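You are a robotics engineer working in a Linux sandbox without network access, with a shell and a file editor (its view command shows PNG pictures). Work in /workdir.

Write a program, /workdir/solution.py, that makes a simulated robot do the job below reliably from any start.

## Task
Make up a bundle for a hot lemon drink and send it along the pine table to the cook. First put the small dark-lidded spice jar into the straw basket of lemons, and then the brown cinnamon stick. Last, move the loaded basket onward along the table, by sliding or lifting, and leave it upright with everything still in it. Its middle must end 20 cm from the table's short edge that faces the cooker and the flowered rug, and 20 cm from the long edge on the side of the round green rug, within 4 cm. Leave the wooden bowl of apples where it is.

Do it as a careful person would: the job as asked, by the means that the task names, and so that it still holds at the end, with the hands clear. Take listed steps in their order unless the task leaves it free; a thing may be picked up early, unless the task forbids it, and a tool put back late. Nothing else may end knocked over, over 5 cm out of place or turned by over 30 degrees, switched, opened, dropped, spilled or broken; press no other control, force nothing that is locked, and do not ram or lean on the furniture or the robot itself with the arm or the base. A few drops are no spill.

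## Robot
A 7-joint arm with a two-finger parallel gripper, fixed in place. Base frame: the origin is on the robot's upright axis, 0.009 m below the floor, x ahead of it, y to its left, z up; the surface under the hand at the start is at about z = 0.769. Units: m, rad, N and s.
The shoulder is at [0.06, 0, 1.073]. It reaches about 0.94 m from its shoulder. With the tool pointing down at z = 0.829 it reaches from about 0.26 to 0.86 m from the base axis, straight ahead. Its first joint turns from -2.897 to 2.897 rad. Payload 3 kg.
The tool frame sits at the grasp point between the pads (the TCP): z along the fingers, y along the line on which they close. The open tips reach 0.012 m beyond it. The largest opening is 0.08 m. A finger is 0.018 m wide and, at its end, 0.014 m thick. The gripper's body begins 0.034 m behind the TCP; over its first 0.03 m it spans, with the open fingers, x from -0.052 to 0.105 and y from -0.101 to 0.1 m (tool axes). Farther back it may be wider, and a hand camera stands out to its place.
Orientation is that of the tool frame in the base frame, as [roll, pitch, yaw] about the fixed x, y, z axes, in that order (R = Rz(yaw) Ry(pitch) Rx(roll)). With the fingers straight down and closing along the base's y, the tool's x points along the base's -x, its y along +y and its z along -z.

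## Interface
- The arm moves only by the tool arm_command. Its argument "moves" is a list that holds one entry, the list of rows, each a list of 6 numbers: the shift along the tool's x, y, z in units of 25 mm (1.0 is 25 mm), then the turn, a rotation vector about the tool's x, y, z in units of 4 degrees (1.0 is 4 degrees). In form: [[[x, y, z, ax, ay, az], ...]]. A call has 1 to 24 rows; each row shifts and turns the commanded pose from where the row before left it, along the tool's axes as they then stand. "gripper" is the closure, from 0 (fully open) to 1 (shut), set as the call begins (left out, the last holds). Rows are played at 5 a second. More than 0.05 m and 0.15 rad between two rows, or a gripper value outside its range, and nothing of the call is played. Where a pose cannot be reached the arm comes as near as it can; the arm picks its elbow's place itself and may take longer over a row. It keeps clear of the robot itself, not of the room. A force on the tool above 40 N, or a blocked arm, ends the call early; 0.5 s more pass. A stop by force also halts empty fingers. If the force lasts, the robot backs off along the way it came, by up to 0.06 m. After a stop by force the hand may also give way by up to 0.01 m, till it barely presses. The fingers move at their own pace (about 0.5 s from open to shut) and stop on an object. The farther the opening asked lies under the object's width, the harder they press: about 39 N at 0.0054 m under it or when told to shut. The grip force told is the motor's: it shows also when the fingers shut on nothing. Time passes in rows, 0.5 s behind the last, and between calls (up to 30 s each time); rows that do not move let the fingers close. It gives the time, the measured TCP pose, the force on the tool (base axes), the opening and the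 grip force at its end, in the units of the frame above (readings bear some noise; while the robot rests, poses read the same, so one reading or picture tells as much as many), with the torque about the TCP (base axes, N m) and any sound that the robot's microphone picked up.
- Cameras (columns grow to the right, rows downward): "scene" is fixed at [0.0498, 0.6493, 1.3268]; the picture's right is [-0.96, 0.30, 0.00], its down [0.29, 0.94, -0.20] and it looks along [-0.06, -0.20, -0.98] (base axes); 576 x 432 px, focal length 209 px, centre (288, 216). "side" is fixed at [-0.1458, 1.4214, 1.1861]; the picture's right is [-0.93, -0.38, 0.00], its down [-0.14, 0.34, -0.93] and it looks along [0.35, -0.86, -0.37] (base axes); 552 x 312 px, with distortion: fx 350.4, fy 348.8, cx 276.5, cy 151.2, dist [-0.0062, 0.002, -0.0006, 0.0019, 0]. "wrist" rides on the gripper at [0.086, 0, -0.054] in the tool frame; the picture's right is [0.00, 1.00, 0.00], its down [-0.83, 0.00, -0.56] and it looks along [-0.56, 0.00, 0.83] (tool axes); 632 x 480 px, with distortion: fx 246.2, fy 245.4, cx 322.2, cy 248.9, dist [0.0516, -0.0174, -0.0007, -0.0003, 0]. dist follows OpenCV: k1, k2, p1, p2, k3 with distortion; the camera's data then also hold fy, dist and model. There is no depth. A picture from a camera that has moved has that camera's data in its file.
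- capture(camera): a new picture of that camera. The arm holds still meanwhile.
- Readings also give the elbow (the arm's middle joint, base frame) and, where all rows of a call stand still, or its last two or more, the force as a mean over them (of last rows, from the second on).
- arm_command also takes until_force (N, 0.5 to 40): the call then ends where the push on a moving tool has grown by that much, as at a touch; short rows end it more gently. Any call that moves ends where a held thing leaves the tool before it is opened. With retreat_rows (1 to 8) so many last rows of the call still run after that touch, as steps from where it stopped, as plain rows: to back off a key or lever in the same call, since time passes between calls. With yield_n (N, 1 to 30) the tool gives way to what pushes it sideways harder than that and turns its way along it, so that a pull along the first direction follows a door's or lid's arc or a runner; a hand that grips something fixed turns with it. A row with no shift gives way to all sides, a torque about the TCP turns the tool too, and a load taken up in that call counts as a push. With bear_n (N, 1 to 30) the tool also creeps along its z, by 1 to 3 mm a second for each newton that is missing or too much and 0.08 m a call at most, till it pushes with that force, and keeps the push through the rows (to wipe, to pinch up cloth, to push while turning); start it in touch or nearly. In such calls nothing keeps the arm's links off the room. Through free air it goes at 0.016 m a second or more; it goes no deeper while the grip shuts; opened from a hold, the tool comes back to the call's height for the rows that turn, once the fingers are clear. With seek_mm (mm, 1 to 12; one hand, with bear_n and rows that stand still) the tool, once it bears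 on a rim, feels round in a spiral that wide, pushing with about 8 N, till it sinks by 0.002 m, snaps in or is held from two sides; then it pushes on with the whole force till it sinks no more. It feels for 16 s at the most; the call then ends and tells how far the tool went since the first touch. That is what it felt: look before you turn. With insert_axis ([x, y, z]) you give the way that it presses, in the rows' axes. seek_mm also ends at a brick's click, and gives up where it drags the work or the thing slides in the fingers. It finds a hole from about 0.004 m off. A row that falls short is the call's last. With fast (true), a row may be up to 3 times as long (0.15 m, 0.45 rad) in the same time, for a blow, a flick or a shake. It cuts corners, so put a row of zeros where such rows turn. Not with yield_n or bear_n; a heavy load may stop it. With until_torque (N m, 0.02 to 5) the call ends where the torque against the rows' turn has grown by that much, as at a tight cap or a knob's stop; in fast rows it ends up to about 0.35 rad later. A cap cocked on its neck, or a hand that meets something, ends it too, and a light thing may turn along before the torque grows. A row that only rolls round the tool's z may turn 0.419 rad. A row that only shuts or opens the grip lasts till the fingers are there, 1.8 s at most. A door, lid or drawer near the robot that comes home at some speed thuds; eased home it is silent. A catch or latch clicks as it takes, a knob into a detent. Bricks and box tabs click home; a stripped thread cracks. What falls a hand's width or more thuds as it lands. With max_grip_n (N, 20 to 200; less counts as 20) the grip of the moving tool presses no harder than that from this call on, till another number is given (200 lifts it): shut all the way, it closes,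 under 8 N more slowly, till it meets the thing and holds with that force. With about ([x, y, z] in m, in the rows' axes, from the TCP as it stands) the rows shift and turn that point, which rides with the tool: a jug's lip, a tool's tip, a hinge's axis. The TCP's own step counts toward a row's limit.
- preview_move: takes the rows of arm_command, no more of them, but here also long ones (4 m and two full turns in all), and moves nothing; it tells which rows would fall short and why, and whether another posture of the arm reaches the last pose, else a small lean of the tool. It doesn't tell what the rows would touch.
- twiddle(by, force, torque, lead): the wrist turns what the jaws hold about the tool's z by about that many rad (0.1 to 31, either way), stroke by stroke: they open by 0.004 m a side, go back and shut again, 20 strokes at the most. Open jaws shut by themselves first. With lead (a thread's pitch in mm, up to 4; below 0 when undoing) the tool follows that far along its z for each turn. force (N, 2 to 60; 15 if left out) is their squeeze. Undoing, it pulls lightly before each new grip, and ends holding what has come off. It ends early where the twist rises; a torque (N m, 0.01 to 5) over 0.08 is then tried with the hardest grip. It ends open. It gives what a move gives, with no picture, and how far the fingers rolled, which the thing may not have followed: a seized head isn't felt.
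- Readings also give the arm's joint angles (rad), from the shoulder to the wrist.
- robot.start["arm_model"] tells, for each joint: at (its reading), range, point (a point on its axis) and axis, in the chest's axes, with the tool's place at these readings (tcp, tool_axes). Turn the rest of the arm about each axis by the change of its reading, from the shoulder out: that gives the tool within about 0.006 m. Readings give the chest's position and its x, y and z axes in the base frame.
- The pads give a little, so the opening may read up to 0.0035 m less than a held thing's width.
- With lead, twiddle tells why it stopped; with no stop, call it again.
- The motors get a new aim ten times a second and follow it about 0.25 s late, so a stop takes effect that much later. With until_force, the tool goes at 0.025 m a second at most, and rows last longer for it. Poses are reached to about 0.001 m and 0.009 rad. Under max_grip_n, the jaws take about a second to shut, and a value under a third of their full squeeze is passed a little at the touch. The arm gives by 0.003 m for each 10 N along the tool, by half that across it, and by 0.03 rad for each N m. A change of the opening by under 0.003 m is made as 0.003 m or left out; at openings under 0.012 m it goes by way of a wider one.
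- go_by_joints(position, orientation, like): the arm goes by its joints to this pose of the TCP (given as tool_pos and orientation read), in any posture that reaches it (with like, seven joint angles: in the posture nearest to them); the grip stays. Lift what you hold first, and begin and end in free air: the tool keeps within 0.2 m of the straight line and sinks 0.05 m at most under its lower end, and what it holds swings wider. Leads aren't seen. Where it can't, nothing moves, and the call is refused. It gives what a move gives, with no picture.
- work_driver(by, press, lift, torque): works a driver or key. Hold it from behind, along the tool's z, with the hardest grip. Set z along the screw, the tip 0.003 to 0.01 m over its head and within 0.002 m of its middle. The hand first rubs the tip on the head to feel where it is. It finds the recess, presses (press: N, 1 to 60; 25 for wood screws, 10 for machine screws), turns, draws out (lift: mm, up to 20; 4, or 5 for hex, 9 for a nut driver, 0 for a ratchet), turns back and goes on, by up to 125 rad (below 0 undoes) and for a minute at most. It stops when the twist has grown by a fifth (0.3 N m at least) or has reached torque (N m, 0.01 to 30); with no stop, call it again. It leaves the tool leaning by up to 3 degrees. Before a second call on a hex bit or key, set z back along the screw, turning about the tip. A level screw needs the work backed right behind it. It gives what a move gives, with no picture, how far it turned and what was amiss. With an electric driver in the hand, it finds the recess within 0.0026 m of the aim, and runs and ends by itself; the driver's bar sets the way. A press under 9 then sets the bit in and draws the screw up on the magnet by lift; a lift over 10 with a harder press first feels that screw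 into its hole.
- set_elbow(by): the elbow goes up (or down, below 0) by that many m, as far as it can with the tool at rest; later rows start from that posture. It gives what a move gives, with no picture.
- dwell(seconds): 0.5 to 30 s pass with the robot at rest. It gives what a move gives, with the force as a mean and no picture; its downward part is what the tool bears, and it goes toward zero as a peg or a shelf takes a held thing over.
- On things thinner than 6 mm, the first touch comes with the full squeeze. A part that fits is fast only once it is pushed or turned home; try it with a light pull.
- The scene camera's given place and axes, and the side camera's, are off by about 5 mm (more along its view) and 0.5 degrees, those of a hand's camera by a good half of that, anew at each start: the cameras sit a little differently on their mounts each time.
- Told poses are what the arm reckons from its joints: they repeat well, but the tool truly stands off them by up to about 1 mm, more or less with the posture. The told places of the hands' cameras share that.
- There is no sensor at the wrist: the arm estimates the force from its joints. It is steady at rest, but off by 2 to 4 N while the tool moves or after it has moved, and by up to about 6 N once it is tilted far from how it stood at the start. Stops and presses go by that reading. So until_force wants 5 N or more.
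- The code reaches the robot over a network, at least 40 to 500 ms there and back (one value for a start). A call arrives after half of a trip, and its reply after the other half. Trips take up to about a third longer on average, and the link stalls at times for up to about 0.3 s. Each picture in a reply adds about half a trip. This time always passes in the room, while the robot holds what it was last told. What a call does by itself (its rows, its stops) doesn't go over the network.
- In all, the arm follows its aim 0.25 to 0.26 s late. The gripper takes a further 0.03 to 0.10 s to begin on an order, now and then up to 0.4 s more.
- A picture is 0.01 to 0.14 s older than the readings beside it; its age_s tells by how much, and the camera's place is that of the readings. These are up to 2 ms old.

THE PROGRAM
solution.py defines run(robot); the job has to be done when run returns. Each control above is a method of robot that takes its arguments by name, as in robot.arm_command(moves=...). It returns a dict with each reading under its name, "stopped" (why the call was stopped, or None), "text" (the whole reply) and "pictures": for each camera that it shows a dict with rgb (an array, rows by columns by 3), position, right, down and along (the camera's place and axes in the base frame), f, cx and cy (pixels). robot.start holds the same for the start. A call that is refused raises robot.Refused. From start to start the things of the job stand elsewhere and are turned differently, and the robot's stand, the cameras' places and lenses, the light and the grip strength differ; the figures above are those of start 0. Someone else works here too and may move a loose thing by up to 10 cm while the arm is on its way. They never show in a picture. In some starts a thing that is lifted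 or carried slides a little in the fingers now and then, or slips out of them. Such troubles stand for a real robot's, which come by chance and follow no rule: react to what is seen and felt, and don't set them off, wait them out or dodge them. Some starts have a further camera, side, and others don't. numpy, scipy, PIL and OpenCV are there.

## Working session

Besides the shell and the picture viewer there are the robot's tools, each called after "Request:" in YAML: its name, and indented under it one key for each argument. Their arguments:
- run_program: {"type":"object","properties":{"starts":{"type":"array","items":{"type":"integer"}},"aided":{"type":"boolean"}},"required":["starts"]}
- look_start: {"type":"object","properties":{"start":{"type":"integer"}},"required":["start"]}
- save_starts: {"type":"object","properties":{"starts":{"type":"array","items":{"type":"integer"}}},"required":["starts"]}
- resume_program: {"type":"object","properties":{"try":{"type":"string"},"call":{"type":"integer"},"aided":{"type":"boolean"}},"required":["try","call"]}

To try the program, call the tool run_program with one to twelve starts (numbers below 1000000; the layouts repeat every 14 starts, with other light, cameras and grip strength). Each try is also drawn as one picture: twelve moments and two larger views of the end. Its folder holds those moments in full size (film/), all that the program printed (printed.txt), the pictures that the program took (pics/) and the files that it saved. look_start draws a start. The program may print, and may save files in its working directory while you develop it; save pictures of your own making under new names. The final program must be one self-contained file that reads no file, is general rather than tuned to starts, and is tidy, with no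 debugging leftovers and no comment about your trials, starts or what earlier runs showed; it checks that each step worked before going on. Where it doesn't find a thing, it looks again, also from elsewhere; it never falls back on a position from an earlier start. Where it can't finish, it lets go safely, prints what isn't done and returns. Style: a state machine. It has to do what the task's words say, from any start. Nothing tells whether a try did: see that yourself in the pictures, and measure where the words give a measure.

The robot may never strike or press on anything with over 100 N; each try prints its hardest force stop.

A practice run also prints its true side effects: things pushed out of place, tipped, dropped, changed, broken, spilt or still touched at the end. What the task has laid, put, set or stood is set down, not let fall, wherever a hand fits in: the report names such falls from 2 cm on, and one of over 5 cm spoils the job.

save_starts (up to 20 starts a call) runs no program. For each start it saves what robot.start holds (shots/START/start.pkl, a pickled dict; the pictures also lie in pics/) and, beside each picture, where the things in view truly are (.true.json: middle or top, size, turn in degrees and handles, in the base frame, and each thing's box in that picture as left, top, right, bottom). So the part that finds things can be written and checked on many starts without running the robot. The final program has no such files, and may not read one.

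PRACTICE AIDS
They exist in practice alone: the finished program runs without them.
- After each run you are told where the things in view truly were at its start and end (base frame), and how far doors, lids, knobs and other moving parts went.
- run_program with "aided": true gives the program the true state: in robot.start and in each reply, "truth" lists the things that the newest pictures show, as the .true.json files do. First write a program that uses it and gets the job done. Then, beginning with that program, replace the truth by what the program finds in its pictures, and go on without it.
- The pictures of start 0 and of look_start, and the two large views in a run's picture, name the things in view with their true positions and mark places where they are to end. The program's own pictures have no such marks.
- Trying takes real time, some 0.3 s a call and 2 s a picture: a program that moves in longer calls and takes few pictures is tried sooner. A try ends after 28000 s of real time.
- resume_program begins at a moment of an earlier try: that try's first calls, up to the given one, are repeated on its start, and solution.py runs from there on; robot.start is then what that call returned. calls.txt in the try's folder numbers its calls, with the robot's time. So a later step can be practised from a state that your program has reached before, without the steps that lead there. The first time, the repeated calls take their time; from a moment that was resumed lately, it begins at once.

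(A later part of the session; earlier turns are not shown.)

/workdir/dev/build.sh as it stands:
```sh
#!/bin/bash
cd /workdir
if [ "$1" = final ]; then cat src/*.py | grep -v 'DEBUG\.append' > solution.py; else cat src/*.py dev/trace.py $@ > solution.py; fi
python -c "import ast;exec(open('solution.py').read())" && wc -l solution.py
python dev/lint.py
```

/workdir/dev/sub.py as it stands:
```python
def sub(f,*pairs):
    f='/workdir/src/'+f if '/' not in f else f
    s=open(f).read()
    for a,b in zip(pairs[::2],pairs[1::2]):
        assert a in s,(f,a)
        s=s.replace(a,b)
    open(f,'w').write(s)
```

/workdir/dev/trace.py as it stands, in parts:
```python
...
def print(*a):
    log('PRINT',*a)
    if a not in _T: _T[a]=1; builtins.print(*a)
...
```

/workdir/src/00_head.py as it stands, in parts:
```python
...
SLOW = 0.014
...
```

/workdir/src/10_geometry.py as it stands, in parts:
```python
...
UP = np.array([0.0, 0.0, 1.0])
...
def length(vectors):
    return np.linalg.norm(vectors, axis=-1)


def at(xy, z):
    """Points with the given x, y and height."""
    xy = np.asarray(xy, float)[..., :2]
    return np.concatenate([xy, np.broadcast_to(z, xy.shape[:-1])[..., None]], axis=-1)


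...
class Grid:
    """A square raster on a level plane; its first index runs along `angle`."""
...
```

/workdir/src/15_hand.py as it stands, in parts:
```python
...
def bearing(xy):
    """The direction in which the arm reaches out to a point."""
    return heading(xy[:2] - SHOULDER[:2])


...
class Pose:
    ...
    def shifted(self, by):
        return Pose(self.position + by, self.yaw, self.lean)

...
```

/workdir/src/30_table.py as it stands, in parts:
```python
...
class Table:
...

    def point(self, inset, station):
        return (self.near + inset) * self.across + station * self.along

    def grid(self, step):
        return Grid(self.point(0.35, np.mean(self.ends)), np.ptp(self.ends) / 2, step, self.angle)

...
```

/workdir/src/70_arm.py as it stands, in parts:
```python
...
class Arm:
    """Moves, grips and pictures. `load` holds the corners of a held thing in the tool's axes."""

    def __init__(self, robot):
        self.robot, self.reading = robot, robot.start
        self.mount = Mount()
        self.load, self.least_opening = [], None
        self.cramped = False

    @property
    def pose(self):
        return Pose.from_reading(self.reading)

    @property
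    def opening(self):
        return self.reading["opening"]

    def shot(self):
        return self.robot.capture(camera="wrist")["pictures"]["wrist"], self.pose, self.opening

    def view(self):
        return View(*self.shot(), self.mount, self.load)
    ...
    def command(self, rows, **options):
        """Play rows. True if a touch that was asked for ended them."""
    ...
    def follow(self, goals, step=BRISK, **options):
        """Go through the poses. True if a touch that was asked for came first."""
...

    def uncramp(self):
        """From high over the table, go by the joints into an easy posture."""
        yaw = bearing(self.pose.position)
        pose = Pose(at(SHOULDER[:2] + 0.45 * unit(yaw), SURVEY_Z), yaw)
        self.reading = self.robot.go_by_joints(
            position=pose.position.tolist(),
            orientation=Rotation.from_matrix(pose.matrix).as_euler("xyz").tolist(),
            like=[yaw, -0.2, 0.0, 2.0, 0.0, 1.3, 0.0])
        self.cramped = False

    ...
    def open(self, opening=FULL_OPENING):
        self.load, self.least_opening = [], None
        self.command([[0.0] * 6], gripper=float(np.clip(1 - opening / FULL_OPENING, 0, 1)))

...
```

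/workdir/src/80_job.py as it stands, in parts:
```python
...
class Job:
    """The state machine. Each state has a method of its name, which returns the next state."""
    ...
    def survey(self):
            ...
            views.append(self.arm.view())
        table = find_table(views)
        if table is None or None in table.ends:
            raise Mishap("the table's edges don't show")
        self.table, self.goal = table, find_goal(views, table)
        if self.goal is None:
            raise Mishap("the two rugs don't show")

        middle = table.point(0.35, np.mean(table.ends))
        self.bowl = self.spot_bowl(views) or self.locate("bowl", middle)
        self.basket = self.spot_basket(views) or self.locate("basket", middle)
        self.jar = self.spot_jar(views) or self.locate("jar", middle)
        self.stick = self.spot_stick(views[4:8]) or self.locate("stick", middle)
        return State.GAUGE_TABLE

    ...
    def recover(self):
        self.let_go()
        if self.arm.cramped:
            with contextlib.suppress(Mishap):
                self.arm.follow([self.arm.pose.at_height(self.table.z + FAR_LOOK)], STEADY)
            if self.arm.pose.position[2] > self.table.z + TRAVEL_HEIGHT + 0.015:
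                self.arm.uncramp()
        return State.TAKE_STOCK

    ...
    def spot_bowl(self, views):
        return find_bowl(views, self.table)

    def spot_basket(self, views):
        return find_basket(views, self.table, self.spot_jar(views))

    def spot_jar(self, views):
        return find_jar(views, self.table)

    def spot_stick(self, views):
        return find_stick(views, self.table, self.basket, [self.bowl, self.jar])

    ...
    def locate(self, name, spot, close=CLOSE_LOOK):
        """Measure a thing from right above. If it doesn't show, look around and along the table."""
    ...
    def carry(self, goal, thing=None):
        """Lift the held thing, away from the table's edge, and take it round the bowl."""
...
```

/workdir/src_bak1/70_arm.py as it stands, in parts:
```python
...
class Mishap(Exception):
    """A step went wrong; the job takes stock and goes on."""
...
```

```bash
cd /workdir && cat src/40_jar.py src/45_basket.py src/50_stick.py; cat dev/trace.py; ls dev; cat dev/sum.py
```

```text
# ------------------------------------------------------------------ the jar


def lid_patch(view, table):
    """The dark green patch of a lid's size that the view shows over the table, or None."""
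    for patch in patches(tidy(is_lid(blur(view.rgb, 0.8)) & view.clear, 3), 30):
        spot = view.spot(centroid(patch), table.z + 0.06)
        area = patch.sum() * ((spot - view.position) @ view.axes[2] / view.focal[0]) ** 2
        if table.margin(spot[:2]) > -0.04 and 1e-4 < area < 0.01:
            return ndimage.binary_fill_holes(ndimage.binary_dilation(patch))
    return None


def lid_outline(view, jar):
    lid = Rod(jar.from_end(LID_DEPTH / 2), jar.axis, LID_DEPTH, LID_RADIUS)
    return view.outline(lid.corners(-0.001)) & view.clear


def jar_match(sightings, jar):
    """From 0 to 1, how well the pictures show this lid and a dark or labelled body behind it."""
    scores = []
    for view, patch in sightings:
        lid = lid_outline(view, jar)
        body = view.rgb[view.outline(jar.corners(-0.008)) & view.clear | patch]
        filled = (body[:, 1] < 1.7 * np.median(view.rgb[patch, 1])) | (blueness(body) > 0.82)
        scores.append((patch & lid).sum() / (patch | lid).sum() * (1 + filled.mean()) / 2)
    return np.mean(scores)


def find_jar(views, table):
    """The jar, however it stands or lies, or None unless two views agree on its whole lid."""
    sightings = [(view, lid_patch(view, table)) for view in views]
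    sightings = [(view, patch) for view, patch in sightings
                 if patch is not None and ndimage.binary_erosion(view.clear)[patch].all()]
    if len(sightings) < 2:
        return None
    lid, miss = crossing([(view, centroid(patch)) for view, patch in sightings])
    height = lid[2] - table.z
    if miss > 0.025 * length(lid - views[0].position) or not 0.008 < height < 0.14:
        return None

    def jar_along(axis):
        return Rod(lid - (JAR_LENGTH - LID_DEPTH) / 2 * axis, axis, JAR_LENGTH, JAR_RADIUS)

    if height > 0.8 * JAR_LENGTH and jar_match(sightings, jar_along(UP)) > 0.72:
        return jar_along(UP)
    tilts = [np.pi / 2] if height < JAR_RADIUS + 0.012 else np.arange(0, 2.2, 0.3)
    jars = [jar_along(at(np.sin(tilt) * way, np.cos(tilt))) for tilt in tilts
            for way in CIRCLE[::1 if len(tilts) == 1 else 3]]
    return max(jars, key=lambda jar: jar_match(sightings, jar))


def jar_stays(view, table, jar):
    """Whether the view shows the lid where it was found."""
    patch, lid = lid_patch(view, table), lid_outline(view, jar)
    if patch is None or not lid.any():
        return False
    depth = (jar.from_end(0) - view.position) @ view.axes[2]
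    DEBUG.append(length(centroid(patch) - centroid(lid)) * depth / view.focal[0])
    return length(centroid(patch) - centroid(lid)) * depth / view.focal[0] < 0.006


# ------------------------------------------------------------------ the basket and the bowl


@dataclass
class Basket(Dish):
    """`free` tells for each cell of `grid` how far the nearest lemon is."""

    grid: Grid = None
    free: np.ndarray = None

    def from_lemons(self, xy):
        return self.grid.read(self.free, xy)

    def room(self, xy):
        """The radius of the free disc around a point of the basket's floor."""
        return np.minimum(self.from_lemons(xy), self.foot - length(xy - self.centre))

    def holds(self, thing):
        return thing is not None and length(thing.centre - self.centre) < self.foot

    def seats(self, thing):
        """Whether a thing is right down in the basket and not perched on the lemons."""
        return self.holds(thing) and thing.middle[2] < self.z + self.rim + 0.01

    def distance(self, points):
        """To the wall or a lemon; as the lemons give way, they count as a little smaller."""
        height, aside = points[..., 2] - self.z, length(points[..., :2] - self.centre)
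        wall = outside(height - self.rim, np.maximum(aside - self.radius_at(height), self.foot - aside))
        lemons = np.hypot(np.maximum(self.from_lemons(points[..., :2]) + LEMON_RADIUS, 0),
                          np.maximum(height - LEMON_MIDDLE, 0)) - 0.8 * LEMON_RADIUS
        return np.minimum(wall, np.maximum(lemons, aside - self.radius))


def densest(views, table, test, height, radius):
    """The middle of the disc over the table that has most of a colour, or None."""
    grid = table.grid(0.004)
    mask = tidy(vote(views, grid, table.z + height, test) > 0.6, 3) & (table.margin(grid.xy) > 0.04)
    disc = length(Grid([0, 0], radius, grid.step).xy) < radius
    density = blur(cv2.filter2D(mask.astype(np.float32), -1, disc / disc.sum()), 3)
    return grid.xy.reshape(-1, 2)[density.argmax()] if density.max() > 0.12 else None


def fit_ring(grid, radius, steps):
    """The circle of about this radius near the grid's middle that shows the given steps best.

    A step is a map, the offsets from the circle where it is high and low, and its usual size.
    Returns a score up to 1, the centre and the radius.
    """
    centre, radii = grid.centre, radius * np.arange(0.88, 1.12, 0.01)
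    for half, pitch in ((0.048, 0.004), (0.004, 0.0008)):
        centres = Grid(centre, half, pitch).xy.reshape(-1, 1, 1, 2)
        score = 0.0
        for values, offsets, size in steps:
            high, low = (grid.read(values, centres + (radii[:, None, None] + offset) * CIRCLE)
                         for offset in offsets)
            score += np.nan_to_num(np.clip(high - low, -size / 4, size), nan=size / 6).mean(axis=-1)
        i, j = np.unravel_index(score.argmax(), score.shape)
        centre = centres[i, 0, 0]
    return score[i, j] / sum(size for _, _, size in steps), centre, radii[j]


def find_bowl(views, table):
    middle = densest(views, table, is_teak, BOWL_RIM, BOWL_RADIUS)
    if middle is None:
        return None
    grid = Grid(middle, 0.22, 0.002)
    red = redness(blur(overlay(views, grid, table.z + BOWL_RIM), 1.2))
    score, centre, radius = fit_ring(grid, BOWL_RADIUS, [(red, (-0.01, -0.002), 0.5)])
    DEBUG.append(score)
    return Dish(centre, table.z, radius, 0.5 * radius, BOWL_RIM, BOWL_TOP) if score > 0.25 else None


def find_basket(views, table, jar=None):
    """The basket and the gaps between its lemons, or None. What no view shows counts as taken."""
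    middle = densest(views, table, is_lemon, LEMON_MIDDLE, 0.85 * BASKET_RADIUS)
    if middle is None:
        return None

    # The rim is paler than the wall within it and less red than the wood around it.
    grid = Grid(middle, 0.21, 0.0015)
    rgb = blur(overlay(views, grid, table.z + RIM_HEIGHT), 1.2)
    pale = lightness(rgb) - 2 * np.maximum(0.5 - blueness(rgb), 0)
    score, centre, radius = fit_ring(grid, BASKET_RADIUS, [
        (pale, (-0.0025, -0.0135), 0.6), (2 * redness(rgb), (0.009, -0.0025), 0.3)])
    DEBUG.append(score)
    if score < 0.3:
        return None

    grid = Grid(centre, radius + 0.01, 0.001)
    taken = length(grid.xy - centre) < radius - RIM_WIDTH
    hiding = [replace(jar, radius=0.8 * jar.radius)] if jar else []
    for view in views:
        rgb, valid = view.flatten(grid, table.z + LEMON_MIDDLE, hiding)
        taken &= ~tidy(~tidy(is_lemon(rgb) | is_glint(rgb) | ~valid, 5), 11)
    free = ndimage.distance_transform_edt(~taken) - ndimage.distance_transform_edt(taken)
    return Basket(centre, table.z, radius, 0.82 * radius, RIM_HEIGHT, LEMON_TOP,
                  grid, free * grid.step)


def basket_stays(view, table, basket):
    seen = find_basket([view], table)
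    return seen is not None and length(seen.centre - basket.centre) < 0.018


# ------------------------------------------------------------------ the stick


def brownness(rgb):
    return redness(rgb) - 0.5 * lightness(rgb)


def ridges(values, valid, grid, half, flank, least):
    """The narrow bars that stand out most from their flanks: contrast, middle and angle."""
    filling = masked_blur(values, valid, 0.02 / grid.step)
    values = blur(np.where(valid, values, filling), 0.14 * flank / grid.step)

    def shifted(image, by):
        return np.roll(image, np.round(grid.axes @ by / grid.step).astype(int), axis=(0, 1))

    scores = []
    for way in CIRCLE[:len(CIRCLE) // 2]:
        aside = flank * left_of(way)
        ridge = (values - np.maximum(shifted(values, aside), shifted(values, -aside))) * valid
        scores.append(sum(shifted(ridge, along * way) for along in np.linspace(-half, half, 7)) / 7)
    best, bars = np.max(scores, axis=0), []
    while len(bars) < 6 and best.max() > least:
        cell = np.unravel_index(best.argmax(), best.shape)
        way = CIRCLE[np.argmax([score[cell] for score in scores])]
        bars.append((best[cell], grid.xy[cell], heading(way)))
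        best[length(grid.xy - grid.xy[cell]) < 0.05] = 0
    return bars


def fit_stick(view, middle, angle, z):
    """The level stick near a rough middle and angle, with a score for how real it looks."""
    grid = Grid(middle, 0.075, 0.0005, angle)
    rgb, valid = view.flatten(grid, z)
    colour = np.dstack([lightness(rgb), 2 * redness(rgb), 2 * blueness(rgb)])
    sides = length(ndimage.gaussian_filter(colour, (4, 1, 0), order=(0, 1, 0))) * valid
    lines = [(middle + aside * grid.axes[1], unit(angle + turn), radius)
             for aside in np.linspace(-0.007, 0.007, 21) for turn in np.linspace(-0.3, 0.3, 35)
             for radius in (0.0055, 0.0063, 0.0071)]
    run = np.linspace(-0.028, 0.028, 24)[:, None]
    edges = np.array([[point + run * way + side * radius * left_of(way) for side in (-1, 1)]
                      for point, way, radius in lines])
    strengths = grid.read(sides, edges)
    best = np.sqrt(strengths).sum(axis=(1, 2)).argmax()
    middle, way, _ = lines[best]

    # Along the axis, the ends are where the colour leaves the stick's own.
    run = np.arange(-0.07, 0.07, grid.step)
    band = middle + run[:, None] * way + np.linspace(-0.003, 0.003, 7)[:, None, None] * left_of(way)
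    profile = np.stack([grid.read(colour[..., i], band) for i in range(3)], axis=-1)
    unlike = length(profile - np.median(profile[:, abs(run) < 0.025], axis=1, keepdims=True))
    rise = ndimage.gaussian_filter1d(np.minimum(unlike.mean(axis=0), 1), 2, order=1)
    spans = run - run[:, None]
    fitting = (spans > STICK_LENGTHS[0]) & (spans < STICK_LENGTHS[1])
    first, last = np.unravel_index(np.where(fitting, rise - rise[:, None], -1).argmax(), spans.shape)
    middle = middle + (run[first] + run[last]) / 2 * way
    slant = abs((middle - view.position[:2]) @ way) / (view.position[2] - z)
    span = spans[first, last] - 1.5 * STICK_RADIUS * slant

    side, end = np.percentile(strengths[best], 30, axis=1).min(), min(-rise[first], rise[last])
    crisp = np.sqrt(side * max(end, 0)) / (view.focal[0] * grid.step)
    blotchy = unlike[:, first + 10:last - 10].mean()
    brown = 0.38 < np.median(profile[:, first:last, 1]) / 2 < 0.85
    return brown * crisp / (1 + 10 * blotchy), Rod(at(middle, z), at(way, 0), span, STICK_RADIUS)


def sticks_on_table(view, table, bodies):
    """Scores and Rods. Unlike a knot or a shadow, the stick has crisp edges all round."""
    grid, z = table.grid(0.002), table.z + STICK_RADIUS
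    rgb, valid = view.flatten(grid, z, bodies)
    valid &= (table.margin(grid.xy) > 0.005) & (length(at(grid.xy, z) - view.position) < 0.7)
    fits = [fit_stick(view, middle, angle, z)
            for _, middle, angle in ridges(brownness(rgb), valid, grid, 0.036, 0.024, 0.18)]
    DEBUG.append(sorted(f[0] for f in fits)[::-1][:2])
    return [(score, rod) for score, rod in fits if score > 0.09 and grid.read(valid * 1.0, rod.centre) > 0.9]


def sticks_over_basket(view, basket, bodies):
    """Scores and Rods. Among straw and lemons, the stick is the only red thing."""
    grid, z = Grid(basket.centre, basket.radius + 0.05, 0.0015), basket.z + LEMON_MIDDLE
    rgb, valid = view.flatten(grid, z, bodies)
    valid &= length(grid.xy - basket.centre) < basket.radius
    DEBUG.append([r[0] for r in ridges(redness(rgb), valid, grid, 0.018, 0.016, 0.05)[:1]])
    return [(score, fit_stick(view, middle, angle, z)[1])
            for score, middle, angle in ridges(redness(rgb), valid, grid, 0.018, 0.016, 0.24)[:1]]


def best_sightings(views, sight, within):
    """The views and Rods that agree with the best of all sightings, which comes first."""
    seen = sorted([(score, view, rod) for view in views for score, rod in sight(view)],
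                  key=lambda each: -each[0])
    return [(view, rod) for _, view, rod in seen if length(rod.middle - seen[0][2].middle) < within]


def find_stick(views, table, basket, others):
    """The stick, or None. Over the basket, its height comes from two views."""
    seen = best_sightings(views, lambda view: sticks_on_table(view, table, [basket, *others]), 0.006)
    if seen:
        return replace(seen[0][1], middle=np.mean([rod.middle for _, rod in seen], axis=0))
    seen = best_sightings(views, lambda view: sticks_over_basket(view, basket, others), 0.04)
    if len(seen) > 1:
        point, _ = crossing([(view, view.project(rod.middle)) for view, rod in seen])
        height = np.clip(point[2] - table.z, STICK_RADIUS, LEMON_TOP)
        return replace(seen[0][1], middle=at(point, table.z + height))
    return seen[0][1] if seen else None


def stick_stays(view, table, stick):
    """Whether the view shows a dark brown bar all along where the stick was found."""
    grid = Grid(stick.centre, 0.06, 0.001)
    rgb, valid = view.flatten(grid, stick.middle[2])
    brown = blur(np.where(valid & (table.margin(grid.xy) > 0.004), brownness(rgb), np.nan), 0.7)
    line = stick.centre + np.linspace(-0.42, 0.42, 9)[:, None] * stick.span * stick.axis[:2]
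    contrast = grid.read(brown, line) - np.nanmedian(brown)
    DEBUG.append(contrast)
    return (contrast > 0.17).sum() >= 3 and not (contrast < 0.1).any()




# ---- development tracing
import builtins, json, time, traceback
DEBUG=[]; _LOG=[]; _T={}
np.set_printoptions(precision=4,suppress=True,linewidth=220)
def log(*a):
    with open('out.txt','a') as f: builtins.print(*a,file=f)
def print(*a):
    log('PRINT',*a)
    if a not in _T: _T[a]=1; builtins.print(*a)
def _s(x):
    if isinstance(x,Rod): return 'Rod(%s h%.0f t%.0f L%.3f)'%(x.middle,np.degrees(heading(x.axis)),np.degrees(x.tilt),x.span)
    if isinstance(x,Dish): return 'Dish(%s r%.3f)'%(x.centre,x.radius)
    if isinstance(x,Pose): return 'Pose(%s y%.0f tw%.0f l%.0f)'%(x.position,np.degrees(x.yaw),np.degrees(x.twist),np.degrees(length(x.lean)))
    if isinstance(x,(list,tuple)): return '['+', '.join(_s(y) for y in x[:6])+']'
    if isinstance(x,(float,np.floating)): return '%.4g'%x
    return str(x)
def _trace(f,name):
    def g(*a,**k):
        DEBUG.clear(); t=time.process_time(); r=f(*a,**k); log('   ',name,_s(r),_s(DEBUG) if DEBUG else '','%.1fs'%(time.process_time()-t)); return r
    return g
for _n in 'find_mount find_height find_table find_goal find_bowl find_basket find_jar find_stick jar_stays stick_stays plan_jar plan_stick open_spot'.split(): globals()[_n]=_trace(globals()[_n],_n)
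for _c,_n in ((Job,'reachable'),(Job,'set_down'),(Arm,'reaches')): setattr(_c,_n,_trace(getattr(_c,_n),_n))
_step=Job.step
def _st(self,state):
    log('STATE',state.name,self.arm.reading['time_s']); return _step(self,state)
Job.step=_st
class _Spy:
    def __init__(s,r): s.r=r; s.start=r.start; s.Refused=r.Refused; s.last=r.start; s.n=0
    def arm_command(s,**k):
        r=s.last=s.r.arm_command(**k); s.n+=1
        log('      #%d'%s.n,len(k['moves'][0]),{a:b for a,b in k.items() if a!='moves'} or '',_s(Pose.from_reading(r)),'F',r['force'],'q',np.round(r['joint angles'],1)[2:6],'o',r['opening'],r['grasp_force'],r['stopped'] or '',r.get('sound') or ''); return r
    def go_by_joints(s,**k):
        s.n+=1; r=s.last=s.r.go_by_joints(**k); log('      #%d JOINTS'%s.n,_s(Pose.from_reading(r)),r['joint angles'],r['stopped']); return r
    def preview_move(s,**k):
        s.n+=1; r=s.r.preview_move(**k)
        if 'every row' not in r['text']: log('      preview',r['text'][:300].replace('\n',' '))
        return r
    def capture(s,**k):
        r=s.r.capture(**k); s.n+=1; seen=r.get('truth') or []
        _LOG.append(dict(label=str(len(_LOG)),truth=seen,seen=seen,opening=s.last['opening'],p=s.last['tool_pos'],o=s.last['orientation'])); json.dump(_LOG,open('log.json','w'))
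        log('      #%d PIC'%s.n,len(_LOG)-1,[(t['name'][:4],t['centre'],t['yaw'],t['tilt']) for t in seen if t['name'][:4] in('clov','stra','cinn')] or ''); return r
_run=run
def run(robot):
    try: _run(_Spy(robot))
    except Exception: log(traceback.format_exc()); raise
aided.py
base.py
bp.py
build.sh
colstat.py
data.py
ds.py
events.py
legs.py
lem.py
lem2.py
lib.py
lint.py
mont.py
pads.py
plan0.py
quiet.py
show.py
stage_p.py
stage_slide.py
sub.py
sum.py
t1.py
t2.py
t3.py
t4.py
t5.py
t6.py
t7.py
tb.py
tj.py
tj2.py
tl.py
tp.py
tr.py
tr2.py
trace.py
ts.py
ts2.py
ts3.py
ts4.py
ts5.py
v1.py
import sys,glob,json,re,numpy as np
for d in sorted(sum([glob.glob('/workdir/runs/%s_*'%a) for a in sys.argv[1:]],[]),key=lambda r:(r.split('/')[-1][:3],int(r.split('start')[1]))):
    o=open(d+'/out.txt').read(); L=json.load(open(d+'/log.json'))
    ab={'SURVEY':'S','GAUGE_TABLE':'G','TAKE_STOCK':'.','MAKE_ROOM':'R','FIND_JAR':'j','STAND_JAR_UP':'U','TAKE_JAR':'J','STOW_JAR':'>','FIND_STICK':'k','TAKE_STICK':'K','STOW_STICK':'>','SLIDE_BASKET':'B','RECOVER':'!'}
    s=d.split('/')[-1]+' '+''.join(ab.get(x,'('+x+')') for x in re.findall(r'STATE (\w+)',o))
    T={}
    for e in L:
        for t in e['truth']: T.setdefault(t['name'][:4],[]).append(t)
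    if T:
        t=T['pine'][0]; a=np.radians(t['yaw']); u=np.array([np.cos(a),np.sin(a)]); v=np.array([-u[1],u[0]]); g=np.array(t['top'][:2])+.029*u+.409*v
        f=lambda x:'(%d,%d)'%(round(x@u*1e3),round(x@v*1e3))
        h=re.findall(r'find_height ([\d.]+)',o); gs=re.findall(r'find_goal \[\s*([-\d.]+)\s+([-\d.]+)',o)
        if h: s+=' dz %s'%[round((float(x)-t['top'][2])*1e3,1) for x in h[-2:]]
        if gs: s+=' goal'+f(np.array(gs[-1],float)-g)
        s+=' basket'+f(np.array(T['stra'][-1]['centre'][:2])-g)+' turn %d'%(T['stra'][-1]['yaw']-T['stra'][0]['yaw'])
        if 'teak' in T: s+=' bowl'+f(np.array(T['teak'][-1]['centre'][:2])-T['teak'][0]['centre'][:2])
        for n in('clov','cinn'): s+=' %s foot %d t%s'%(n,round((T[n][-1]['foot_top_z'][0]-t['top'][2])*1e3),T[n][-1]['tilt'])
    print(s,'down',re.findall(r'set_down ([-\d.e]+)',o))
```

```bash
cd /workdir && ls runs | tail -30 | tr '\n' ' '; echo; grep -v PIC runs/018_start106/out.txt | cut -c1-170 | sed -n 1,45p; cat dev/lint.py
```

```text
013_start33 013_start35 013_start41 013_start47 013_start5 014_start100 014_start101 014_start102 014_start103 014_start104 014_start105 014_start106 014_start107 014_start108 014_start109 014_start110 014_start111 015_start106 016_start106 017_start106 018_start100 018_start101 018_start106 018_start109 018_start112 018_start113 018_start114 018_start115 018_start118 018_start119 
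STATE SURVEY 0.0
      #1 4 {'gripper': 0.0} Pose([ 0.2347 -0.4567  1.2505] y-0 tw24 l0) F [1.1, 1.5, 1.9] q [-0.1  1.9 -0.   1.5] o 0.08 0.0  
      #2 6  Pose([ 0.3673 -0.2854  1.2496] y-43 tw-45 l0) F [0.4, -0.9, 0.5] q [0.3 2.1 0.1 1.5] o 0.08 0.1  
      #4 5  Pose([ 0.2128 -0.3918  1.2494] y-69 tw-45 l0) F [-0.1, 1.6, 0.3] q [0.1 2.1 0.  1.5] o 0.08 0.0  
      #6 5  Pose([ 0.026  -0.4182  1.2501] y-94 tw-45 l0) F [-1.5, 2.0, 0.7] q [-0.1  2.1 -0.   1.5] o 0.08 0.0  
    find_mount Mount(offset=array([ 0.0027, -0.0039, -0.0005]), gain=array([1.0836, 1.1937, 1.2029], dtype=float32))  0.1s
    find_height 0.755  0.4s
    find_table Table(z=np.float64(0.755), angle=np.float64(-0.7871479055038062), near=np.float64(0.30315201458754143), ends=[np.float64(-0.514899651199606), None])  0.6s
      #8 4  Pose([-0.0339 -0.5325  1.2496] y-114 tw-59 l0) F [0.4, 0.1, 1.3] q [-0.2  1.7 -0.   1.5] o 0.08 0.1  
      #10 10  Pose([-0.0347 -0.533   1.2497] y-45 tw10 l0) F [-0.4, 0.2, 0.8] q [-0.3  1.7 -0.   1.5] o 0.08 0.1  
      #12 7  Pose([ 0.1576 -0.3415  1.2507] y-45 tw-16 l0) F [-1.3, 0.2, 0.3] q [0.1 2.2 0.1 1.6] o 0.08 0.0  
      #14 7  Pose([ 0.3415 -0.1588  1.2518] y-45 tw-61 l0) F [0.9, 1.2, 1.4] q [0.5 2.2 0.3 1.7] o 0.08 0.1  
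      #16 7  Pose([0.5326 0.0318 1.2482] y-45 tw-94 l0) F [0.0, 1.3, 0.1] q [1.  1.9 0.6 1.7] o 0.08 0.1  
      #18 10  Pose([0.5326 0.032  1.2506] y24 tw-25 l0) F [-0.2, 0.6, 0.0] q [0.9 1.9 0.4 1.6] o 0.08 0.1  
    find_height 0.757  1.1s
    find_table Table(z=np.float64(0.757), angle=np.float64(-0.7872736824366857), near=np.float64(0.3010243443881158), ends=[np.float64(-0.5145548711900105), np.float64(0.
    find_goal [ 0.7028 -0.0071] [[[0, 0.4906], 1.198]] 0.2s
    find_bowl Dish([ 0.6277 -0.3637] r0.139) [0.3876] 0.2s
    find_jar Rod([ 0.3499 -0.2836  0.8018] h0 t0 L0.085)  0.9s
    find_basket Dish([ 0.4601 -0.5792] r0.115) [0.8133] 0.4s
    find_jar Rod([ 0.3499 -0.2836  0.8018] h0 t0 L0.085)  1.0s
    find_stick Rod([ 0.2052 -0.2421  0.763 ] h54 t90 L0.084) [[0.2125, 0], [0.2994, 0], [0.2244, 0], [0.3107, 0.05436]] 1.5s
STATE GAUGE_TABLE 27.3
    open_spot [ 0.6789 -0.0167]  0.0s
      #20 12  Pose([ 0.6808 -0.0167  0.8675] y-2 tw-45 l0) F [-0.9, 0.9, 1.5] q [2.3 1.9 0.7 0.9] o 0.08 0.0  
      #21 2  Pose([0.6504 0.0109 0.8678] y-2 tw-48 l0) F [-0.3, 0.2, 0.0] q [2.2 2.  0.7 0.8] o 0.08 0.0  
      #23 1  Pose([ 0.6788 -0.016   0.8668] y-1 tw-45 l0) F [-0.1, 0.5, 0.6] q [2.2 1.9 0.8 0.9] o 0.08 0.1  
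      #25 2  Pose([ 0.7073 -0.0452  0.8668] y-1 tw-42 l0) F [0.4, 0.9, -0.6] q [2.3 1.8 0.7 0.9] o 0.08 0.1  
    find_height 0.7585  0.1s
      #27 3  Pose([ 0.7073 -0.0454  0.9184] y-2 tw-43 l0) F [1.5, -0.8, -0.3] q [2.2 1.8 0.7 1. ] o 0.08 0.0  
      #28 11  Pose([ 0.5612 -0.3994  1.1184] y-33 tw-39 l0) F [0.0, -1.4, 1.2] q [1.9 1.6 0.6 1.4] o 0.08 0.1  
      #30 4  Pose([ 0.6328 -0.289   1.1187] y-33 tw-51 l0) F [0.8, -0.9, -0.6] q [1.9 1.6 0.6 1.4] o 0.08 0.1  
    find_bowl Dish([ 0.6245 -0.3661] r0.140) [0.6374] 0.1s
STATE TAKE_STOCK 50.4
      #32 10  Pose([ 0.5173 -0.4499  1.0308] y-45 tw-45 l0) F [0.1, 1.2, 1.2] q [1.6 1.7 1.  1.5] o 0.08 0.1  
PRINT TAKE_STOCK: the arm fell short of its aim.
STATE RECOVER 53.0
      #33 4  Pose([ 0.5188 -0.4493  1.0632] y-44 tw-45 l0) F [-0.7, 1.1, 0.5] q [1.6 1.6 1.  1.5] o 0.08 0.0  
      #34 2  Pose([ 0.5182 -0.4481  1.0814] y-44 tw-45 l1) F [-0.1, 0.4, 0.3] q [1.6 1.6 1.  1.5] o 0.08 0.1  
      #35 2  Pose([ 0.5182 -0.4482  1.0813] y-44 tw-45 l1) F [-0.4, 0.5, -0.1] q [1.6 1.6 1.  1.5] o 0.08 0.1  
      #36 2  Pose([ 0.5197 -0.4469  1.0947] y-44 tw-45 l1) F [0.3, 0.4, 0.1] q [1.6 1.6 0.9 1.5] o 0.08 0.0  
      #37 JOINTS Pose([ 0.3829 -0.3137  1.2495] y-44 tw-45 l0) [-0.784, -0.335, 0.01, 1.969, 0.002, 1.508, -0.005] None
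STATE TAKE_STOCK 61.8
      #38 10  Pose([ 0.4185 -0.5833  0.9583] y-55 tw-42 l0) F [-0.3, 0.7, -0.9] q [-0.1  1.6  0.1  1. ] o 0.08 0.1  
      #40 2  Pose([ 0.4785 -0.5429  0.9589] y-56 tw-48 l0) F [-0.1, -0.9, -0.7] q [-0.1  1.6  0.1  1. ] o 0.08 0.2  
import ast,builtins,re,glob
src=''.join(open(f).read() for f in sorted(glob.glob('/workdir/src/*.py'))); t=ast.parse(src)
defined=set(dir(builtins))|{'DEBUG'}; attrs=set(); used=set(); uattr=set()
for n in ast.walk(t):
    if isinstance(n,(ast.FunctionDef,ast.ClassDef)): defined.add(n.name); attrs.add(n.name)
    elif isinstance(n,ast.arg): defined.add(n.arg)
    elif isinstance(n,ast.alias): defined.add(n.asname or n.name)
    elif isinstance(n,ast.ExceptHandler) and n.name: defined.add(n.name)
    elif isinstance(n,ast.Name):
        if isinstance(n.ctx,ast.Store): defined.add(n.id); attrs.add(n.id)
        else: used.add(n.id)
    elif isinstance(n,ast.Attribute):
        if isinstance(n.ctx,ast.Store): attrs.add(n.attr)
        else: uattr.add(n.attr)
print('undefined',used-defined,{a for a in re.findall(r'\b(?:self|arm|State|basket|table|jar|stick|pose|view)\.(\w+)',src) if a not in attrs})
states={s.lower() for s in re.findall(r'(\w+) = auto',src)}
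print('unused',defined-set(dir(builtins))-used-uattr-states-{'_','__init__'})
```

```bash
cd /workdir && cat > dev/j3.py <<'E'
import sys,glob,re,numpy as np
for d in sorted(sum([glob.glob('/workdir/runs/%s_*'%a) for a in sys.argv[1:]],[])):
    st=None; out={}
    for l in open(d+'/out.txt'):
        m=re.match(r'STATE (\w+)',l)
        if m: st=m.group(1)
        m=re.search(r' q \[([^\]]+)\]',l)
        if m:
            q=np.array(m.group(1).split(),float); out.setdefault(st,[]).append(q[0])
    n=int(d.split('start')[1])
    print(d.split('/')[-1],n%14,' '.join('%s %.1f/%.1f'%(k[:1]+k.split('_')[-1][:3].lower(),min(v),max(v)) for k,v in out.items()))
E
python dev/j3.py 013 014 018
```

```text
013_start19 5 Ssur -0.7/0.5 Gtab 0.1/0.3 Tsto -0.0/0.3 Mroo 0.1/0.3 Fjar -0.1/-0.0 Tjar -0.0/-0.0 Sjar -0.1/0.1 Fsti 0.2/0.3 Tsti 0.1/0.3 Ssti 0.2/0.2 Sbas 0.1/0.4
013_start2 2 Ssur -0.3/1.0 Gtab 0.2/0.5 Tsto -1.4/0.4 Mroo 0.3/0.4 Fjar 0.5/0.5 Tjar 0.4/0.4 Sjar 0.3/0.5 Fsti 0.4/0.5 Tsti 0.2/0.5 Ssti 0.3/0.4 Sbas -1.1/0.4
013_start21 7 Ssur -0.7/0.6 Gtab 0.2/0.3 Tsto 0.0/0.6 Mroo 0.1/0.3 Fjar 0.0/0.1 Tjar 0.0/0.0 Sjar -0.0/0.1 Fsti 0.4/0.5 Tsti 0.2/0.5 Ssti 0.2/0.3 Sbas 0.0/0.5
013_start26 12 Ssur -1.1/0.1 Gtab -0.3/-0.0 Tsto -0.6/0.1 Mroo -0.4/0.1 Fjar -0.5/-0.4 Tjar -0.5/-0.4 Sjar -0.5/-0.2 Fsti -0.2/-0.1 Tsti -0.2/-0.1 Ssti -0.6/-0.2 Sbas -0.5/-0.1
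013_start27 13 Ssur -0.8/0.4 Gtab -0.3/0.1 Tsto -0.1/0.2 Mroo -0.1/-0.0 Fjar 0.0/0.2 Tjar 0.1/0.2 Sjar -0.1/0.1 Fsti -0.1/-0.0 Tsti -0.1/-0.0 Ssti -0.0/-0.0 Sbas 0.0/0.3
013_start33 5 Ssur -1.3/0.1 Gtab -0.4/-0.2 Tsto -0.4/0.1 Mroo -0.3/-0.0 Fjar -0.5/-0.5 Tjar -0.5/-0.4 Sjar -0.5/-0.3 Fsti -0.2/-0.1 Tsti -0.1/-0.1 Ssti -0.4/-0.0 Sbas -0.3/-0.0 Rrec -0.2/-0.1
013_start35 7 Ssur -0.2/1.2 Gtab 0.7/0.9 Tsto 0.4/0.9 Mroo 0.6/0.7 Fjar 0.6/0.7 Tjar 0.5/0.6 Sjar 0.5/0.6 Fsti 1.0/1.0 Tsti 0.5/1.0 Ssti 0.6/0.8 Sbas 0.3/0.8
013_start41 13 Ssur -0.8/0.5 Gtab -0.3/0.1 Tsto -0.1/0.2 Mroo -0.0/-0.0 Fjar 0.1/0.3 Tjar 0.2/0.3 Sjar -0.0/0.3 Fsti -0.0/-0.0 Tsti 0.0/0.0 Ssti -0.0/0.1 Sbas 0.1/0.3
013_start47 5 Ssur -0.7/0.4 Gtab 0.1/0.2 Tsto 0.0/0.2 Mroo 0.1/0.1 Fjar -0.1/-0.0 Tjar -0.1/-0.1 Sjar -0.1/0.0 Fsti 0.2/0.3 Tsti 0.1/0.3 Ssti 0.1/0.2 Sbas 0.1/0.4
013_start5 5 Ssur -0.9/0.3 Gtab -0.1/0.0 Tsto -0.2/0.0 Mroo -0.1/-0.1 Fjar -0.3/-0.2 Tjar -0.2/-0.2 Sjar -0.3/-0.1 Fsti -0.2/0.1 Tsti -0.3/0.1 Ssti -0.1/-0.1 Rrec -0.2/-0.1 Sbas -0.1/0.2
014_start100 2 Ssur -0.7/0.5 Gtab -0.2/0.1 Tsto -0.4/1.5 Mroo -0.0/-0.0 Fjar -0.0/-0.0 Tjar 0.0/0.0 Sjar -0.0/-0.0 Fsti -0.0/0.1 Tsti -0.1/0.1 Ssti -0.1/-0.0 Sbas -0.7/0.7 Rrec 0.8/1.0
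014_start101 3 Ssur -0.2/1.2 Gtab 0.7/0.8 Tsto -0.4/1.1 Mroo 0.5/0.6 Fjar 0.5/0.5 Tjar 0.4/0.4 Sjar 0.5/0.5 Fsti 0.8/0.9 Tsti 0.3/0.9 Ssti 0.0/0.6 Sbas -1.6/0.6 Rrec -0.1/0.8
014_start102 4 Ssur -0.3/0.9 Gtab 0.2/0.6 Tsto -0.1/0.7 Mroo 0.4/0.7 Fjar 0.5/0.6 Tjar 0.7/0.7 Sjar 0.4/0.7 Fsti 0.6/0.7 Tsti 0.2/0.7 Ssti 0.4/0.5 Sbas 0.0/0.4
014_start103 5 Ssur -0.6/0.6 Gtab 0.2/0.3 Tsto 0.1/0.4 Mroo 0.2/0.4 Fjar 0.0/0.1 Tjar 0.0/0.1 Sjar 0.1/0.2 Fsti 0.3/0.4 Tsti 0.2/0.4 Ssti 0.3/0.3 Sbas 0.1/0.4
014_start104 6 Ssur -0.9/0.6 Gtab 0.2/0.4 Tsto -0.2/0.3 Mroo 0.0/0.0 Fjar -0.3/-0.2 Tjar -0.2/-0.2 Sjar -0.2/0.0 Fsti -0.0/0.1 Tsti -0.1/0.1 Ssti -0.1/-0.1 Sbas -0.1/0.3
014_start105 7 Ssur -0.3/1.0 Gtab 0.6/0.7 Tsto 0.4/0.5 Mroo 0.4/0.5 Fjar 0.4/0.5 Tjar 0.4/0.4 Sjar 0.4/0.5 Fsti 0.8/0.8 Tsti 0.4/0.8 Ssti 0.4/0.6 Sbas 0.4/0.7
014_start106 8 Ssur -0.3/1.0 Gtab 1.9/2.3 Tsto -0.8/1.6 Rrec 1.6/1.6 Mroo -0.1/-0.0 Fjar -0.1/0.0 Tjar -0.1/-0.0 Sjar -0.1/-0.0 Fsti -0.2/-0.1 Tsti -0.7/-0.1 Ssti -0.8/-0.6 Sbas -0.9/-0.4
014_start107 9 Ssur -0.5/0.9 Gtab 0.1/0.7 Tsto 0.4/0.5 Mroo 0.3/0.4 Fjar 0.4/0.6 Tjar 0.5/0.5 Sjar 0.3/0.5 Fsti 0.8/0.9 Tsti 0.6/0.9 Ssti 0.3/1.1 Sbas 0.3/0.9
014_start108 10 Ssur -0.4/0.9 Gtab 0.2/0.6 Tsto 0.2/0.5 Mroo 0.4/0.4 Fjar 0.7/0.8 Tjar 0.6/0.7 Sjar 0.4/0.8 Fsti 0.6/0.7 Tsti 0.3/0.7 Ssti 0.2/0.6 Sbas 0.2/0.6
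014_start109 11 Ssur -0.4/0.8 Gtab 0.4/0.5 Tsto -0.5/1.7 Mroo 0.2/0.3 Fjar 0.1/0.2 Tjar 0.1/0.1 Sjar 0.1/0.2 Fsti 0.3/0.4 Tsti 0.2/0.4 Ssti 0.3/0.4 Sbas -0.4/0.5 Rrec 0.6/1.0
014_start110 12 Ssur -0.9/0.6 Gtab 0.2/0.4 Tsto 0.0/0.2 Mroo 0.1/0.1 Fjar -0.1/-0.0 Tjar -0.1/-0.1 Sjar -0.1/0.0 Fsti 0.1/0.2 Tsti 0.1/0.2 Ssti 0.0/0.2 Sbas 0.0/0.4
014_start111 13 Ssur -0.8/0.4 Gtab -0.3/0.1 Tsto -0.1/0.2 Mroo -0.1/-0.0 Fjar 0.0/0.2 Tjar 0.1/0.2 Sjar -0.1/0.1 Fsti -0.1/-0.0 Tsti -0.1/-0.0 Ssti -0.1/-0.0 Sbas 0.0/0.3
018_start100 2 Ssur -0.7/0.5 Gtab -0.2/0.1 Tsto -0.1/0.8 Mroo -0.0/-0.0 Fjar -0.0/-0.0 Tjar 0.0/0.0 Sjar -0.0/-0.0 Fsti -0.0/0.1 Tsti -0.1/0.1 Ssti -0.1/-0.0 Sbas 0.0/0.7
018_start101 3 Ssur -0.2/1.2 Gtab 0.7/0.8 Tsto 0.0/0.6 Mroo 0.5/0.6 Fjar 0.5/0.5 Tjar 0.4/0.5 Sjar 0.4/0.5 Fsti 0.8/0.9 Tsti 0.3/0.9 Ssti 0.1/0.6 Sbas 0.1/0.4
018_start106 8 Ssur -0.3/1.0 Gtab 1.9/2.3 Tsto -0.8/1.6 Rrec 1.6/1.6 Mroo -0.1/-0.0 Fjar -0.1/0.0 Tjar -0.0/-0.0 Sjar -0.1/-0.0 Fsti -0.2/-0.1 Tsti -0.8/-0.1 Ssti -0.8/-0.6 Sbas -0.9/-0.4
018_start109 11 Ssur -0.4/0.8 Gtab 0.4/0.5 Tsto 0.1/1.0 Mroo 0.2/0.3 Fjar -0.1/0.4 Tjar -0.1/0.1 Sjar -0.1/0.2 Rrec 0.1/0.4 Sup 0.0/0.6 Fsti 0.1/0.2 Tsti 0.1/0.2 Ssti 0.1/0.3 Sbas 0.2/0.8
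018_start112 0 Ssur -1.0/0.3 Gtab -0.4/-0.0 Tsto -0.3/0.1 Mroo -0.2/0.1 Fjar -0.4/-0.2 Tjar -0.3/-0.2 Sjar -0.3/-0.1 Fsti 0.2/0.3 Tsti 0.2/0.3 Ssti -0.0/0.3 Sbas -0.2/0.1
018_start113 1 Ssur -0.8/0.4 Gtab -0.3/0.1 Tsto -0.1/0.1 Mroo -0.1/-0.0 Fjar -0.1/-0.0 Tjar -0.1/-0.0 Sjar -0.1/-0.1 Fsti 0.2/0.3 Tsti 0.1/0.3 Ssti -0.0/0.2 Sbas 0.0/0.3
018_start114 2 Ssur -0.4/0.8 Gtab 0.1/0.4 Tsto 0.2/1.4 Mroo 0.3/0.3 Fjar 0.3/0.4 Tjar 0.3/0.3 Sjar 0.2/0.3 Fsti 0.3/0.4 Tsti 0.2/0.4 Ssti 0.2/0.3 Sbas 0.3/1.0
018_start115 3 Ssur -0.5/0.7 Gtab 0.4/0.5 Tsto -0.2/0.3 Mroo 0.2/0.3 Fjar 0.1/0.1 Tjar 0.1/0.1 Sjar 0.1/0.2 Fsti 0.5/0.6 Tsti 0.2/0.6 Ssti -0.2/0.3 Sbas -0.1/0.2
018_start118 6 Ssur -0.9/0.6 Gtab 0.2/0.4 Tsto -0.4/0.5 Mroo 0.0/0.4 Fjar -0.3/-0.1 Tjar -0.2/-0.2 Sjar -0.2/0.0 Fsti 0.0/0.1 Tsti -0.1/0.1 Ssti -0.1/0.1 Sbas -0.3/0.1
018_start119 7 Ssur -0.5/0.7 Gtab 0.3/0.4 Tsto 0.1/0.5 Mroo 0.3/0.4 Fjar 0.1/0.2 Tjar 0.1/0.1 Sjar 0.1/0.3 Rrec 0.1/0.4 Fsti 0.3/0.6 Tsti 0.3/0.6 Ssti 0.3/0.5 Sbas 0.2/0.6
```

```bash
cd /workdir && cat dev/stage_p.py; cat dev/sub.py; grep -h -B3 "left the tool" runs/01[0-8]_*/out.txt | grep "left the tool" | cut -c1-120 | head -50
```

```text
WAY=[(.3935,-.6692),(.3177,-.5742),(.287,-.4572),(.3143,-.339),(.3898,-.2429),(.4934,-.1789),(.5991,-.1161)]
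VARIANTS=[(-.002,.014,5),(0,.007,3),(.002,.007,3),(.002,.014,5),(.008,.014,5),(0,.014,2)]
def sub(f,*pairs):
    f='/workdir/src/'+f if '/' not in f else f
    s=open(f).read()
    for a,b in zip(pairs[::2],pairs[1::2]):
        assert a in s,(f,a)
        s=s.replace(a,b)
    open(f,'w').write(s)
      #93 24  Pose([0.3055 0.5134 0.9266] y146 tw36 l0) F [1.1, -0.3, -0.2] q [ 0.5  2.1 -0.2  0.8] o 0.0 15.5 stopped i
      #248 11  Pose([0.2718 0.4965 0.8411] y112 tw0 l0) F [0.4, 0.3, -0.1] q [2.3 2.2 0.7 0.6] o 0.0 14.1 stopped in row
      #110 24  Pose([0.336  0.4402 0.929 ] y146 tw43 l0) F [0.7, -0.4, -0.4] q [ 0.5  2.3 -0.1  0.7] o 0.0 9.4 stopped i
      #129 17  Pose([0.3056 0.3684 0.9237] y112 tw11 l1) F [-1.3, 0.0, -0.3] q [-0.5  2.6 -0.1  0.6] o 0.0 23.3 stopped 
      #176 15  Pose([0.4884 0.3778 0.9237] y76 tw-11 l0) F [-0.6, 1.2, -2.2] q [-1.   2.1  0.5  0.8] o 0.0 30.3 stopped 
      #68 7  Pose([ 0.6124 -0.1034  0.9102] y-11 tw-45 l0) F [-0.7, 0.8, -1.3] q [-0.3  2.2  0.1  0.7] o 0.0 19.5 stoppe
      #125 22  Pose([0.4949 0.247  0.9085] y2 tw-72 l0) F [-1.2, 1.2, 0.1] q [-0.1  2.4  0.   0.6] o 0.0 21.4 stopped in
      #144 16  Pose([0.6021 0.1232 0.9092] y17 tw-41 l0) F [-1.4, 0.2, 1.3] q [-0.1  2.2  0.1  0.7] o 0.0 10.9 stopped i
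      #73 13  Pose([0.6016 0.4335 0.9208] y38 tw-46 l0) F [1.6, -1.8, -1.3] q [ 0.2  1.6 -0.1  1. ] o 0.0 23.5 stopped i
      #135 8  Pose([0.6722 0.2391 0.9115] y21 tw-45 l0) F [2.1, -0.4, 0.0] q [ 0.1  1.8 -0.1  0.9] o 0.0 23.3 stopped in
      #157 10  Pose([0.6502 0.3305 0.8393] y113 tw38 l50) F [-0.9, -3.1, -3.8] q [ 0.1  1.4 -0.9  1.3] o 0.0 20.3 stoppe
      #186 10  Pose([0.6607 0.3086 0.8795] y112 tw40 l0) F [0.7, -0.3, -1.1] q [ 0.4  1.7 -0.3  0.9] o 0.0 23.4 stopped 
      #84 7  Pose([0.5175 0.2021 0.8958] y24 tw-45 l0) F [-0.3, 0.0, -0.8] q [ 0.1  2.4 -0.   0.6] o 0.0 32.7 stopped in
      #127 24  Pose([0.3541 0.428  0.9147] y86 tw-14 l0) F [-1.3, 0.6, -0.5] q [ 0.4  2.3 -0.1  0.7] o 0.0 7.7 stopped i
      #149 11  Pose([0.2664 0.4404 0.8155] y62 tw-48 l0) F [-0.9, 0.8, -0.1] q [ 0.3  2.4 -0.3  0.4] o 0.0 4.7 stopped i
```

```bash
cd /workdir/dev && python - <<'E'
from sub import sub
sub('70_arm.py','''    def uncramp(self):
        """From high over the table, go by the joints into an easy posture."""
        yaw = bearing(self.pose.position)
''','''    def uncramp(self, yaw):
        """From high over the table, go by the joints into an easy posture that faces this way."""
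''')
sub('30_table.py','''    def point(self, inset, station):''','''    @property
    def middle(self):
        return self.point(0.35, np.mean(self.ends))

    def point(self, inset, station):''',
'Grid(self.point(0.35, np.mean(self.ends)), np.ptp','Grid(self.middle, np.ptp')
sub('80_job.py','''        middle = table.point(0.35, np.mean(table.ends))
        self.bowl = self.spot_bowl(views) or self.locate("bowl", middle)
        self.basket = self.spot_basket(views) or self.locate("basket", middle)
        self.jar = self.spot_jar(views) or self.locate("jar", middle)
        self.stick = self.spot_stick(views[4:8]) or self.locate("stick", middle)
''','''        self.arm.uncramp(bearing(table.middle))
        self.bowl = self.spot_bowl(views) or self.locate("bowl", table.middle)
        self.basket = self.spot_basket(views) or self.locate("basket", table.middle)
        self.jar = self.spot_jar(views) or self.locate("jar", table.middle)
        self.stick = self.spot_stick(views[4:8]) or self.locate("stick", table.middle)
''','self.arm.uncramp()','self.arm.uncramp(bearing(self.table.middle))')
E
cat > stage_drop.py <<'E'

# ---- staging: let the held thing go over the basket, once, to exercise the recovery
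_stow=Job.stow; _done={}
def _stow2(self,thing,pose,opening):
    rng=np.random.default_rng(int(abs(self.arm.robot.start['tool_pos'][0])*1e4))
    which='jar' if rng.random()<STAGE_JAR else 'stick'
    name='jar' if thing is self.jar else 'stick'
    if name==which and name not in _done:
        _done[name]=1
        off=rng.uniform(-1,1,2)*rng.choice([0.01,0.04,0.06]); h=rng.choice([0.05,0.09])
        p=pose.shifted(at(off,0.09)); self.carry(p,thing)
        if h<0.09 and length(off)<0.015: self.arm.follow([p.shifted(-0.04*UP)],SLOW)
        print('STAGED drop',name,str(off),h)
        self.arm.open(0.07); self.arm.command([[0.]*6]*4)
        raise Mishap('staged')
    return _stow(self,thing,pose,opening)
Job.stow=_stow2
STAGE_JAR=0.6
E
cd .. && dev/build.sh dev/stage_drop.py
```

```text
1709 solution.py
undefined set() set()
unused set()
```

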